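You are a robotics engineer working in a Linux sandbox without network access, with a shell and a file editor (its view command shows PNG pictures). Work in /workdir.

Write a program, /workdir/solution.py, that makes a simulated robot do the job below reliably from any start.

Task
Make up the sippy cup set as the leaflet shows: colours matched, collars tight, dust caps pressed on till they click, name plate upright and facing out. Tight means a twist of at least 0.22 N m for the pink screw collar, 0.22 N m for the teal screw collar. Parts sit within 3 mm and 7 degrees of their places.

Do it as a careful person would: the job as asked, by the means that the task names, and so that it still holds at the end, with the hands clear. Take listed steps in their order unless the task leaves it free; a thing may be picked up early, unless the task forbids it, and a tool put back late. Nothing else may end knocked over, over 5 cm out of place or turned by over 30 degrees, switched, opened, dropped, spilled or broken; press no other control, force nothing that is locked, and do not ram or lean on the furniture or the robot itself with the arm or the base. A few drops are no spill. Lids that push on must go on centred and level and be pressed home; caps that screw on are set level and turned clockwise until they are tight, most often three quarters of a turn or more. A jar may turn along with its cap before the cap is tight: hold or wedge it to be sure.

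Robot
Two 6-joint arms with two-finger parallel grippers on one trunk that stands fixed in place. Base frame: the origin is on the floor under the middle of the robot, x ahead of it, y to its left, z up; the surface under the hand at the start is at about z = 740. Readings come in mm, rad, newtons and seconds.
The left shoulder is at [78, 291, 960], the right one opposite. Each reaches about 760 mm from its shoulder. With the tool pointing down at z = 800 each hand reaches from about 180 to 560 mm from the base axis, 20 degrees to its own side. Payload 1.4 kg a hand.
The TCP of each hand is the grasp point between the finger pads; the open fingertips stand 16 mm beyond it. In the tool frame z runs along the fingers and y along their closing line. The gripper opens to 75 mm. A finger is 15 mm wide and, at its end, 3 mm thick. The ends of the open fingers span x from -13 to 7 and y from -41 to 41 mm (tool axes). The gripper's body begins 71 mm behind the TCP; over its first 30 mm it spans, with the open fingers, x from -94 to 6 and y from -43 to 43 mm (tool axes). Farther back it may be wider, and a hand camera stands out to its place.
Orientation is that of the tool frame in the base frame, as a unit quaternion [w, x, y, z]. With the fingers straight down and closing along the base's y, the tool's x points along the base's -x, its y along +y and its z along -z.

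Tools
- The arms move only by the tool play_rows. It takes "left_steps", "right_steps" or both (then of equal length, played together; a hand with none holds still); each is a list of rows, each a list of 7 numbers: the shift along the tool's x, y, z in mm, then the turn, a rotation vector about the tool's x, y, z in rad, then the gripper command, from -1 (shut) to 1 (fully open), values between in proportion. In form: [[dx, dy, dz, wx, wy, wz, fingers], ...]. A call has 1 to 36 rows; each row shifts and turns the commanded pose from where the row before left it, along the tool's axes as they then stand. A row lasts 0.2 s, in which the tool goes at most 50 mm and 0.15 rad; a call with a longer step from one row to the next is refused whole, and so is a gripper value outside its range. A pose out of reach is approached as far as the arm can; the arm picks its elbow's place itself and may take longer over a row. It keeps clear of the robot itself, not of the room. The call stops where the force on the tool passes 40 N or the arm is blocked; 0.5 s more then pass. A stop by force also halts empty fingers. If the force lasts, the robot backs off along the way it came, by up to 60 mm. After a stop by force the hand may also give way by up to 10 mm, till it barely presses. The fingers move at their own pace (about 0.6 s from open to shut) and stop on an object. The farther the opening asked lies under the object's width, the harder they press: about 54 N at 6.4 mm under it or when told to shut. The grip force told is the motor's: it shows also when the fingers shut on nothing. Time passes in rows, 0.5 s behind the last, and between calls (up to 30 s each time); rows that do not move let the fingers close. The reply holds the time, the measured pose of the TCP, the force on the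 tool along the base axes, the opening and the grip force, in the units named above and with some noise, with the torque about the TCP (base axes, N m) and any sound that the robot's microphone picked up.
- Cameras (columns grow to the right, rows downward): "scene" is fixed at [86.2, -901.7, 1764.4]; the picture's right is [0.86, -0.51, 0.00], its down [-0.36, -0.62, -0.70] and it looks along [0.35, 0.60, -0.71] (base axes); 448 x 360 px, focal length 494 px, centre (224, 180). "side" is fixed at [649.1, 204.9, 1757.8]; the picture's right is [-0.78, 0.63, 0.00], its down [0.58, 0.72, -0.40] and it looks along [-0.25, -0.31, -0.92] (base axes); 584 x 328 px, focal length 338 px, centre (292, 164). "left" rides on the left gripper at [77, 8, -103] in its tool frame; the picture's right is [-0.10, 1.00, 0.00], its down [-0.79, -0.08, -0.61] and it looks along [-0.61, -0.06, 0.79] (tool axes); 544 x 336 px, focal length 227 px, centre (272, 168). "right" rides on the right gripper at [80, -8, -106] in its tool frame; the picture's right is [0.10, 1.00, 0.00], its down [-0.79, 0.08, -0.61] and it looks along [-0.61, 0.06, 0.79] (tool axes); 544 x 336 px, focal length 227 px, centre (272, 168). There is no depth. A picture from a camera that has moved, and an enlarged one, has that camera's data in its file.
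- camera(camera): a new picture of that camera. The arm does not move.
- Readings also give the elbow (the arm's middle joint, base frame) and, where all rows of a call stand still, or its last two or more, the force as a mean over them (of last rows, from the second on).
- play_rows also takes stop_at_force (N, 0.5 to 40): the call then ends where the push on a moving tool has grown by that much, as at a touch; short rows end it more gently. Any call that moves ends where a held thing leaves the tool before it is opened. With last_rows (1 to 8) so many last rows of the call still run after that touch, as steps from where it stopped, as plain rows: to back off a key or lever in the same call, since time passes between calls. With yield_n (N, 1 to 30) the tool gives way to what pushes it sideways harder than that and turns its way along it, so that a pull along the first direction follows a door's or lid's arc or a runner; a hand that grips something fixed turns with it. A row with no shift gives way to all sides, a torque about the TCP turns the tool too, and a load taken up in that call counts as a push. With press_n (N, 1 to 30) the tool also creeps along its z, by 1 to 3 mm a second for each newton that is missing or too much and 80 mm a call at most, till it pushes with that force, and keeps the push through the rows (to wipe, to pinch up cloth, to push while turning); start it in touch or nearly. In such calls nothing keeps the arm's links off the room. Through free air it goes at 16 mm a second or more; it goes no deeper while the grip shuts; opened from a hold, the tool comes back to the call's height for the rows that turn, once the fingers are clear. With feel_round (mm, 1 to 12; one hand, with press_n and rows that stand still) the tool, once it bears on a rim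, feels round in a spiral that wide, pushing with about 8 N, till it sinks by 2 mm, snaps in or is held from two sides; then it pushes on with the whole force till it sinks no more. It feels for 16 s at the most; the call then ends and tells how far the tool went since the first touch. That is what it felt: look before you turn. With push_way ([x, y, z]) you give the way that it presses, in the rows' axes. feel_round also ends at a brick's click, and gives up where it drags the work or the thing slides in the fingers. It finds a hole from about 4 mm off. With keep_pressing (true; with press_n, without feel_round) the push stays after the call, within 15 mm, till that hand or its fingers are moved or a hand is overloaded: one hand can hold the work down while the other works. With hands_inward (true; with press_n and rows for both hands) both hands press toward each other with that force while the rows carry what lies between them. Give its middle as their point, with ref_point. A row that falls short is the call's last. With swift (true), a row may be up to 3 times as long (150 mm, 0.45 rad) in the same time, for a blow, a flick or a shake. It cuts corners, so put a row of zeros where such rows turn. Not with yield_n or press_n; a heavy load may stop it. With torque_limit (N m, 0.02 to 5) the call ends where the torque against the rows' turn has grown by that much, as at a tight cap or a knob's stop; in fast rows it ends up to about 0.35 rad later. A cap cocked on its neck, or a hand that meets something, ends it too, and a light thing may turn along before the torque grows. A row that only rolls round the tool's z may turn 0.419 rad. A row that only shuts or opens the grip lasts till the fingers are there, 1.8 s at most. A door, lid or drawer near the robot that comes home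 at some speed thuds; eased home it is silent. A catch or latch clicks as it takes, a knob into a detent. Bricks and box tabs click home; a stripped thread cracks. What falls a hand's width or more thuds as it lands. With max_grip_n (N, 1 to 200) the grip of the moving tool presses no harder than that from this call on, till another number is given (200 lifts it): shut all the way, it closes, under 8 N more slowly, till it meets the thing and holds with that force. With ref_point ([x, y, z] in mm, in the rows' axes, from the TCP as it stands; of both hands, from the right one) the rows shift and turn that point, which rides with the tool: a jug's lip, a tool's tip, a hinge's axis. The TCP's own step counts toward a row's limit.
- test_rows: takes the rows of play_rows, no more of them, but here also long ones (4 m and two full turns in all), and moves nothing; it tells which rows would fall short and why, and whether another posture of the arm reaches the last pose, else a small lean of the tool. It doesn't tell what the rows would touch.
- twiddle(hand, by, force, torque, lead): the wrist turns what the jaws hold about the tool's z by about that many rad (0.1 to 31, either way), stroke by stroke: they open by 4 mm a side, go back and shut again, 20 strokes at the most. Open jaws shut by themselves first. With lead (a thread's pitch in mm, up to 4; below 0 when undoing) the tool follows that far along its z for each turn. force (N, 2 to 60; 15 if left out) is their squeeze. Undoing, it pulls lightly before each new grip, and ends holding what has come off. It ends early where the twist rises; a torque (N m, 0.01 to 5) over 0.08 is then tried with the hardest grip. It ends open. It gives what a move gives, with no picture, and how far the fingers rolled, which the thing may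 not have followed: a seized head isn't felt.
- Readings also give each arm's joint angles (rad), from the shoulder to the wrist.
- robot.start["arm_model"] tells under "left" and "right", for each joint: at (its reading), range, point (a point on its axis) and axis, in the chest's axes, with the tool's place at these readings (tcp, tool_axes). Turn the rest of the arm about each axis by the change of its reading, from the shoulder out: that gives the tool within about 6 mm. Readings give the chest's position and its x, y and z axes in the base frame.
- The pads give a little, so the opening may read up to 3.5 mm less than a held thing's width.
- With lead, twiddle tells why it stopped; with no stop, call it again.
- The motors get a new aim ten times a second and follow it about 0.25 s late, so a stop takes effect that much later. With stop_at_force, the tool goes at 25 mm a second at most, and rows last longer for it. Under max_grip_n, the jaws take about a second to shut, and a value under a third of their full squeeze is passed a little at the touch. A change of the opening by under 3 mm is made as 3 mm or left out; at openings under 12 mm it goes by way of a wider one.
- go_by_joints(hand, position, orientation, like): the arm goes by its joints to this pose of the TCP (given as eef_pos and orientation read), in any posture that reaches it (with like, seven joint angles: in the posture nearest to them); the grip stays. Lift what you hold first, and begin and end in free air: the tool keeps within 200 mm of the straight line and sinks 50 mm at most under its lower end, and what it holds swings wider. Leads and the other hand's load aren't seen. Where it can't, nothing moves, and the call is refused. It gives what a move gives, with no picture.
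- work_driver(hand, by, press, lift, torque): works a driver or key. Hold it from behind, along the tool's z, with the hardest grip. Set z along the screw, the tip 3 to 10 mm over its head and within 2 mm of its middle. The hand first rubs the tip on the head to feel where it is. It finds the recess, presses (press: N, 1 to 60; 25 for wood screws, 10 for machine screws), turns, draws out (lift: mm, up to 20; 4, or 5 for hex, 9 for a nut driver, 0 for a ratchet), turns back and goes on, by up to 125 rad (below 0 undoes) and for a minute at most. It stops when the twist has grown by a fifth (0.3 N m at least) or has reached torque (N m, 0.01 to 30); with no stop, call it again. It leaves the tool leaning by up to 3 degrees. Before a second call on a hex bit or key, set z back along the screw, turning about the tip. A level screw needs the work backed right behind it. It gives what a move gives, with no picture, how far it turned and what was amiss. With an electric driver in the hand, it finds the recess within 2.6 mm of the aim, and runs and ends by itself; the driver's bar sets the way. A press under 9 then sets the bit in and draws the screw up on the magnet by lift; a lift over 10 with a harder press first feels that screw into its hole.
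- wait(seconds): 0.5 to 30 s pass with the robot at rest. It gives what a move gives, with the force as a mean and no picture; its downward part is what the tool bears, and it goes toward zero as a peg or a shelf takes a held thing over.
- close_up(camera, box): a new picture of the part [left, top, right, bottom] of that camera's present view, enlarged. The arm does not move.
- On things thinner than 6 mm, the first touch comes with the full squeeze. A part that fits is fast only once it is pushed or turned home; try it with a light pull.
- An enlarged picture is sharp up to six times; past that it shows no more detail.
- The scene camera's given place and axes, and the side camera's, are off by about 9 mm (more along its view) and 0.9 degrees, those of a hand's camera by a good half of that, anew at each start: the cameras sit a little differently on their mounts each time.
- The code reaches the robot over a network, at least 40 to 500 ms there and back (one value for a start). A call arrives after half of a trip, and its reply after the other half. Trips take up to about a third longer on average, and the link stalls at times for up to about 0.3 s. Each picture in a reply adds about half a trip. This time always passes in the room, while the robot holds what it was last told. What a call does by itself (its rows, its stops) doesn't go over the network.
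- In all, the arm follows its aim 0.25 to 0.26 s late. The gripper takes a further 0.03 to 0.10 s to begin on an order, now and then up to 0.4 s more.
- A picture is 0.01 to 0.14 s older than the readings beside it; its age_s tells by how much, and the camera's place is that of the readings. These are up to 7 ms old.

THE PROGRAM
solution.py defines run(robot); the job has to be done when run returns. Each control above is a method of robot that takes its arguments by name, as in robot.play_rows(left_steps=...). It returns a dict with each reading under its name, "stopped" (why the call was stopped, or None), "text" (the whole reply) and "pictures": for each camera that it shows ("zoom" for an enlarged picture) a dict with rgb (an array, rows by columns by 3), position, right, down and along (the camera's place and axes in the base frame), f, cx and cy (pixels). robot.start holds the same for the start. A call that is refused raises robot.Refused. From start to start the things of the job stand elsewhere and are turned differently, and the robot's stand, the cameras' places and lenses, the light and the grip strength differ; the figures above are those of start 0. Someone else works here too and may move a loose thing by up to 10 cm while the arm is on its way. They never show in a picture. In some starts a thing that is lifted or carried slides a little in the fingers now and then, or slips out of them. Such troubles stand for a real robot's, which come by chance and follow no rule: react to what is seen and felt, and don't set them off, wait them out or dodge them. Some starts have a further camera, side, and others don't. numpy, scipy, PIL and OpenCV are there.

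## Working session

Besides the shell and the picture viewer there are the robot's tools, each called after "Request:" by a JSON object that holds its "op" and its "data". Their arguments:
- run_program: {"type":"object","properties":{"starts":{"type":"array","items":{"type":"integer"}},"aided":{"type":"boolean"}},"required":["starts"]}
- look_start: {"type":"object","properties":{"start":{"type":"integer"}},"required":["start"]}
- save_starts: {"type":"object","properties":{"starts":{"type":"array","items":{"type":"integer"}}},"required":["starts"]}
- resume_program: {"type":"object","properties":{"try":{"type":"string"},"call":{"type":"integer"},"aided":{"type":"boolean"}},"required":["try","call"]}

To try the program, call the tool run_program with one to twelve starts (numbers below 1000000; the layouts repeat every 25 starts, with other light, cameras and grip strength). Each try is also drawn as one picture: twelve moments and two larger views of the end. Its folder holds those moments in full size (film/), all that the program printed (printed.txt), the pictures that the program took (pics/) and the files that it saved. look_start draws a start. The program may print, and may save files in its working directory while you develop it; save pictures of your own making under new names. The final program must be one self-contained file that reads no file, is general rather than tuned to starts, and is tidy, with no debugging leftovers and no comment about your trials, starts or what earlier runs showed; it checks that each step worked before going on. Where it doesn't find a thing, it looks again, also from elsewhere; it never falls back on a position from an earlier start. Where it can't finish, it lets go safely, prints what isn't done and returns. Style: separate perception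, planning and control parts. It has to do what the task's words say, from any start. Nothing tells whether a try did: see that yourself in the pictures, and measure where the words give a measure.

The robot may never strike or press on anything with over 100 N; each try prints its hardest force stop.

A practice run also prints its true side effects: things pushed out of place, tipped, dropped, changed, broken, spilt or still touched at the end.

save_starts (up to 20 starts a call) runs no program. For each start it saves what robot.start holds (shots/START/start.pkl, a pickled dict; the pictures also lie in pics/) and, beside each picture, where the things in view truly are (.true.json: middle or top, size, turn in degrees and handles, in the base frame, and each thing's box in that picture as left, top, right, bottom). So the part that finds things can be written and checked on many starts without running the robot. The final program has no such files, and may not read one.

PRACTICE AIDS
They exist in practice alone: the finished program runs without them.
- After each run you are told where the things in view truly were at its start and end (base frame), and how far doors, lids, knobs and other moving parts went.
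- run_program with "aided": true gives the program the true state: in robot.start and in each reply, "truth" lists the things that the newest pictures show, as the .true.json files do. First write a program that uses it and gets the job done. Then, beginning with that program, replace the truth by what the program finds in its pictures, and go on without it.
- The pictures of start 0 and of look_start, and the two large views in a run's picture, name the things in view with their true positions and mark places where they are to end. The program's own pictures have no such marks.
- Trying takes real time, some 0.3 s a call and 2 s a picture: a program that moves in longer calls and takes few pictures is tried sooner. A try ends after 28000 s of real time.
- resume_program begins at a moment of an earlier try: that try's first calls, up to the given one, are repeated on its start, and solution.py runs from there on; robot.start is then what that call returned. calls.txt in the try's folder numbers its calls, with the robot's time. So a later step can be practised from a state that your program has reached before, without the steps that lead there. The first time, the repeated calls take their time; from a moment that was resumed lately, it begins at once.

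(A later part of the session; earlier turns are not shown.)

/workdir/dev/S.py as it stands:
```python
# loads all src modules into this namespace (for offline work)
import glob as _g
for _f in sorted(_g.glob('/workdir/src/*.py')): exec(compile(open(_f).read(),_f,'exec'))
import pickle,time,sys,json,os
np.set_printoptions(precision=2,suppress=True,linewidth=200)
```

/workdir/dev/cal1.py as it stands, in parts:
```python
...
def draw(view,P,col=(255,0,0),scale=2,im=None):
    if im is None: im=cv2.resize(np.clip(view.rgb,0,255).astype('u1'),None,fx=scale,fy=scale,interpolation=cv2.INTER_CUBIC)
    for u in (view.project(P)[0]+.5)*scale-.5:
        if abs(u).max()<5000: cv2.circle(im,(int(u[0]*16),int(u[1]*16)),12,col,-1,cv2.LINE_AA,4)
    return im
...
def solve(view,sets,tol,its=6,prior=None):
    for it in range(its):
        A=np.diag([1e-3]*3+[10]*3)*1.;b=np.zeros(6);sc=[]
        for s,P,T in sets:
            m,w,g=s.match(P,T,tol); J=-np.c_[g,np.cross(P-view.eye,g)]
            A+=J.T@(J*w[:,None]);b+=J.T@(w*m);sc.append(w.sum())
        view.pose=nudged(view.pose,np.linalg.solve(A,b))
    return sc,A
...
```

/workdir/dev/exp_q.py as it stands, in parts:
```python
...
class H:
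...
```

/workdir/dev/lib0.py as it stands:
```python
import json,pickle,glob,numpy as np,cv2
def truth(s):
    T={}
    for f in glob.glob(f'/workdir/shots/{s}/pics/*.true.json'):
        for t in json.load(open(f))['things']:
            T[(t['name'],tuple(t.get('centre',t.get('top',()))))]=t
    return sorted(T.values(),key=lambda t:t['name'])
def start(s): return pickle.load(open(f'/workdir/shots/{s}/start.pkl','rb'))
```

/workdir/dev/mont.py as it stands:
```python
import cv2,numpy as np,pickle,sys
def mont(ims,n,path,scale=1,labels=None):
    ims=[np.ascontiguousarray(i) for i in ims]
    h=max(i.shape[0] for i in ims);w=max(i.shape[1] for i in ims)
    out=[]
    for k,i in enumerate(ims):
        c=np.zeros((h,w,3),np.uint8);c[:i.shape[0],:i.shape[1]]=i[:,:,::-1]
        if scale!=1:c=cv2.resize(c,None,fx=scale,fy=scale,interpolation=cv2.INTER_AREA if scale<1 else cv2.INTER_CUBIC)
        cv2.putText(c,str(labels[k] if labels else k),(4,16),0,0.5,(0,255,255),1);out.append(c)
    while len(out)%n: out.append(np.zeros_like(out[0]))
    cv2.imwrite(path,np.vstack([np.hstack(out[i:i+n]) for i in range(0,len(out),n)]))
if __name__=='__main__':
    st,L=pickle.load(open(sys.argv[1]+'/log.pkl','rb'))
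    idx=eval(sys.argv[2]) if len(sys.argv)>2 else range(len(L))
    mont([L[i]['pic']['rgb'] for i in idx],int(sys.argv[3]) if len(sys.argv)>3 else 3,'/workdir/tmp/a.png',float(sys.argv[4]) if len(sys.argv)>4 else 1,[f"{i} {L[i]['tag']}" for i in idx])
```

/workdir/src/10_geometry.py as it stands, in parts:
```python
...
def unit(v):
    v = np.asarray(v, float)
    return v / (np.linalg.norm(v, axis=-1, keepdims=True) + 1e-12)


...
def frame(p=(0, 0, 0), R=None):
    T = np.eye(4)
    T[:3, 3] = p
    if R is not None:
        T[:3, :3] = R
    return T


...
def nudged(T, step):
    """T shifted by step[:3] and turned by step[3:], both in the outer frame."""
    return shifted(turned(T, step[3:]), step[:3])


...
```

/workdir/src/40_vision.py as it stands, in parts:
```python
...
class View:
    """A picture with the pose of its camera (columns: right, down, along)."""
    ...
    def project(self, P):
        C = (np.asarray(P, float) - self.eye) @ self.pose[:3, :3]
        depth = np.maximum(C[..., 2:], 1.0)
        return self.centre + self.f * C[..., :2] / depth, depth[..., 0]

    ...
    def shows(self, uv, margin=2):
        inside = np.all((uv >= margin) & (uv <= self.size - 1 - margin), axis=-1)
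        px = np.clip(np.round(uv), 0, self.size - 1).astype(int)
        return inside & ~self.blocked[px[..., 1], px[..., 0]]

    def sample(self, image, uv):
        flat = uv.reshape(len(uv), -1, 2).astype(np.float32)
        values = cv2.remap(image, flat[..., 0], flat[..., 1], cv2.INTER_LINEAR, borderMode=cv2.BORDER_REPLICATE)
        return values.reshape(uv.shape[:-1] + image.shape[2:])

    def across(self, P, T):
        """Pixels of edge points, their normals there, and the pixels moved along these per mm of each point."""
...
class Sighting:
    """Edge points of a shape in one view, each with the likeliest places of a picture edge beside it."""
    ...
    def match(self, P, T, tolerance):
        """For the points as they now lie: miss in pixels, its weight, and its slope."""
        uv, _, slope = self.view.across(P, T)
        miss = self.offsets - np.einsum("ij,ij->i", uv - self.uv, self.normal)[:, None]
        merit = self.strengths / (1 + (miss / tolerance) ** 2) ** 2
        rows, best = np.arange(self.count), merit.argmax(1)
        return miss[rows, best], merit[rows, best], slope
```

View /workdir/tmp/a.png

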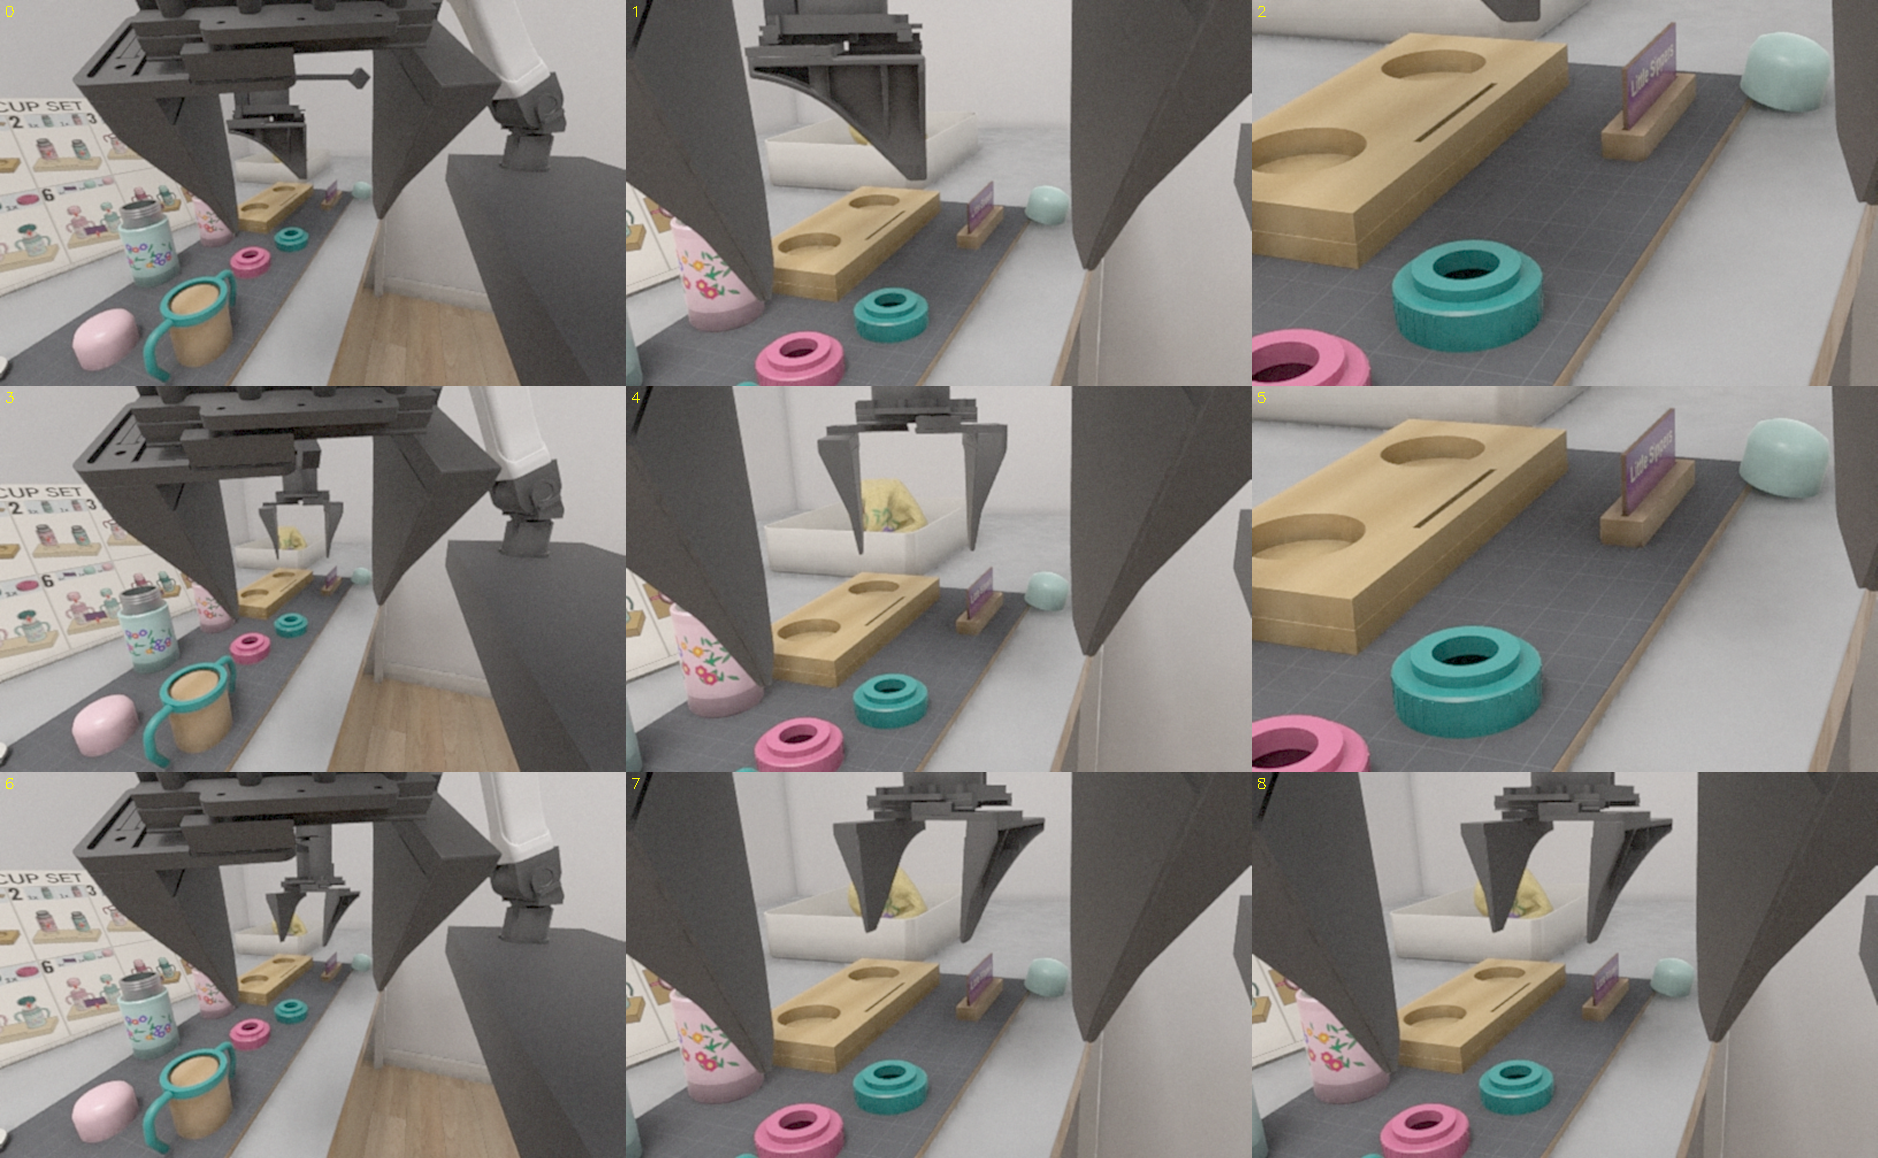

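```bash
cd /workdir/dev; cat > fing.py <<'E'
exec(open('/workdir/dev/S.py').read())
from lib0 import start
from scipy.optimize import least_squares
from cal1 import draw
from mont import mont
def quat(q): return Rotation.from_quat([q[1],q[2],q[3],q[0]]).as_matrix()
V0=np.array([[5,2.8,15],[6,8.5,-9],[7,24,-47],[7,27,-61],  [-7,0,15],[-36,0,-15],[-60,0,-38.]])
SEG=[(0,1),(1,2),(2,3),(4,5),(5,6)]
def contour(V,gap):
    P=[];T=[];tag=[]
    for s in (-1,1):
        W=(V+[0,gap/2,0])*[1,s,1]
        for k,(a,b) in enumerate(SEG):
            if k>2 and gap<15: continue
            n=[10,12,4,14,5][k];t=(np.arange(n)+.7)/(n+.4)
            P.append(W[a]+t[:,None]*(W[b]-W[a]));T.append(np.tile(unit(W[b]-W[a])*s*(1 if k<3 else -1),(n,1)))
        # tip
        t=np.array([.3,.5,.7]);a=W[0]*[0,0,0]+[V[7,0],s*gap/2,V[7,2]] if len(V)>7 else None
        if a is not None:
            P.append(a+t[:,None]*[0,s*2.4,0]);T.append(np.tile([0,1.,0],(3,1)))
    return np.vstack(P),np.vstack(T)
V0=np.vstack([V0,[4,0,16]])
cams=[]
for s in (0,7,10,13):
    st,L=pickle.load(open(f'/workdir/runs/009_start{s}/log.pkl','rb'))
    for side in ('left','right'):
        ps=[(l['pic'],l['state']) for l in L if l['side']==side and l['tag'].startswith('grip')]
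        ps+=[(l['pic'],l['state']) for l in L if l['side']==side and l['tag']=='cal'][:4]
        cams.append((side,ps))
for s in range(40):
    if s in (0,7,10,13): continue
    st=start(s)
    for side in ('left','right'): cams.append((side,[(st['pictures'][side],st)]))
C=[]
for side,ps in cams:
    vs=[View(p) for p,s in ps];gaps=[s[side+'_finger_gap'] for p,s in ps]
    M=inv(frame(ps[0][1][side+'_eef_pos'],quat(ps[0][1][side+'_orientation'])))@vs[0].pose
    C.append(dict(side=side,vs=vs,gaps=gaps,M=M))
for side in('left','right'):
    Ms=np.array([c['M'] for c in C if c['side']==side]);print(side,Ms[:,:3,3].mean(0),Ms[:,:3,3].std(0),Ms[:,:3,:3].mean(0).T)
def coarse(c,V):
    g=np.arange(-16,16.1,2);D=np.stack(np.meshgrid(g,g,g),-1).reshape(-1,3);S=-(D**2).sum(1)/2/36*1.0
    for v,gap in list(zip(c['vs'],c['gaps']))[:3]:
        v.pose=c['M'];P,T=contour(V,gap);uv,n,_=v.across(P,T)
        gr=np.log(cv2.GaussianBlur(v.rgb.mean(-1),(0,0),1.5)+15);gx=cv2.Sobel(gr,-1,1,0)/8;gy=cv2.Sobel(gr,-1,0,1)/8
        u=v.project(P[None]-D[:,None])[0];G=v.sample(np.dstack([gx,gy]),u)
        S=S+((G*n).sum(-1)/(np.linalg.norm(G,axis=-1)+.05)*v.shows(u)).sum(1)*SGN
    return np.r_[D[S.argmax()],0,0,0]
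SGN=1
v=C[0]['vs'][0];v.pose=C[0]['M'];P,T=contour(V0,75);uv,n,_=v.across(P,T);SGN=1 if n[5,0]<0 else -1;print(SGN)
V=V0.copy()
for c in C:c['x']=coarse(c,V)
for rnd,(reach,tol) in enumerate([(10,4),(8,3),(6,2),(5,1.5),(4,1),(3,.7),(3,.6)]):
    if rnd==3:
        for c in C:c['x']=coarse(c,V)
    for c in C:
        c['s']=[]
        for v,gap in zip(c['vs'],c['gaps']):
            v.pose=nudged(c['M'],c['x']);P,T=contour(V,gap);c['s'].append(Sighting(v,P,T,reach*(2 if v.f>300 else 1)))
    for it in range(3):
        nv=V.size;N=nv+6*len(C);H=np.zeros((N,N));b=np.zeros(N);tot=0;cnt=0
        H[:nv,:nv]+=np.eye(nv)/9;b[:nv]-=(V-V0).ravel()/9
        for i,c in enumerate(C):
            k=slice(nv+6*i,nv+6*i+6);pr=np.array([1/25]*3+[1/(.5*DEG)**2]*3);H[k,k]+=np.diag(pr);b[k]-=pr*c['x']
            for v,gap,s in zip(c['vs'],c['gaps'],c['s']):
                v.pose=nudged(c['M'],c['x']);P,T=contour(V,gap);P0=P
                dP=np.array([(contour(V+np.eye(nv)[j].reshape(V.shape),gap)[0]-P0)[s.seen] for j in range(nv)]) if 'd%d'%len(P) not in globals() else None
                if dP is not None: globals()['d%d'%len(P)]=np.array([(contour(V+np.eye(nv)[j].reshape(V.shape),gap)[0]-P0) for j in range(nv)])
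                dP=globals()['d%d'%len(P)][:,s.seen]
                P,T=P[s.seen],T[s.seen];m,w,g=s.match(P,T,tol*(2 if v.f>300 else 1))
                Jm=np.c_[np.einsum('jik,ik->ij',dP,g),-g,-np.cross(P-v.eye,g)];idx=np.r_[:nv,k];tot+=w.sum();cnt+=len(w);w=w*(.3 if v.f>300 else 1)
                H[np.ix_(idx,idx)]+=Jm.T@(Jm*w[:,None]);b[idx]+=Jm.T@(w*m)
        d=np.linalg.solve(H,b);V=V+d[:nv].reshape(V.shape)
        for i,c in enumerate(C):c['x']=c['x']+d[nv+6*i:nv+6*i+6]
    print(rnd,tot/cnt)
print(V);X=np.array([c['x'] for c in C])*[1,1,1,57,57,57];print(X[:8],X.mean(0),X.std(0))
ims=[]
for c,i in ((C[1],0),(C[1],1),(C[1],3),(C[1],5),(C[1],6),(C[4],1),(C[10],0),(C[21],0),(C[30],0)):
    v=c['vs'][i];v.pose=nudged(c['M'],c['x']);ims.append(draw(v,contour(V,c['gaps'][i])[0],scale=1.15))
mont(ims,3,'/workdir/tmp/a.png')
E
time python3 fing.py
```

```text
left [  79.32    7.52 -107.15] [0.89 0.72 0.51] [[-0.1   1.    0.  ]
 [-0.79 -0.08 -0.61]
 [-0.61 -0.06  0.79]]
right [  79.44   -8.11 -105.06] [0.88 1.   0.67] [[ 0.1   1.    0.  ]
 [-0.79  0.08 -0.61]
 [-0.61  0.06  0.79]]
-1
0 0.809803948843853
1 0.833589467023892
2 0.8080349369767512
3 0.7611717315661553
4 0.7338889371401636
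5 0.6875425111021461
6 0.6624069240837928
[[  6.7    1.54  14.81]
 [  7.15   6.39 -13.93]
 [  7.57  22.98 -54.76]
 [  8.62  22.11 -59.83]
 [ -6.42  -0.15  14.5 ]
 [-23.85   0.15  -5.84]
 [-55.94   2.59 -41.48]
 [  6.13   0.    13.9 ]]
[[ 10.81  -1.78 -10.5   -0.01   0.04  -0.35]
 [ -4.01  -4.75   8.38   0.4   -0.38   0.34]
 [  4.16   3.66   2.78   0.18   0.    -0.14]
 [ -4.19   2.17  -0.91  -0.06   0.36  -0.4 ]
 [ -4.48  -2.3   12.18   0.1    0.43  -0.42]
 [ -8.1    2.47   4.71   0.36   0.3    0.31]
 [ -3.15  -3.38   6.92   0.82  -0.26   0.44]
 [ -1.37  -1.07  -3.31   0.12  -0.23   0.35]] [-0.83  0.11  0.3   0.04 -0.01 -0.01] [4.08 2.72 5.65 0.29 0.28 0.21]
real	0m24.596s
user	0m19.851s
sys	0m3.070s
```

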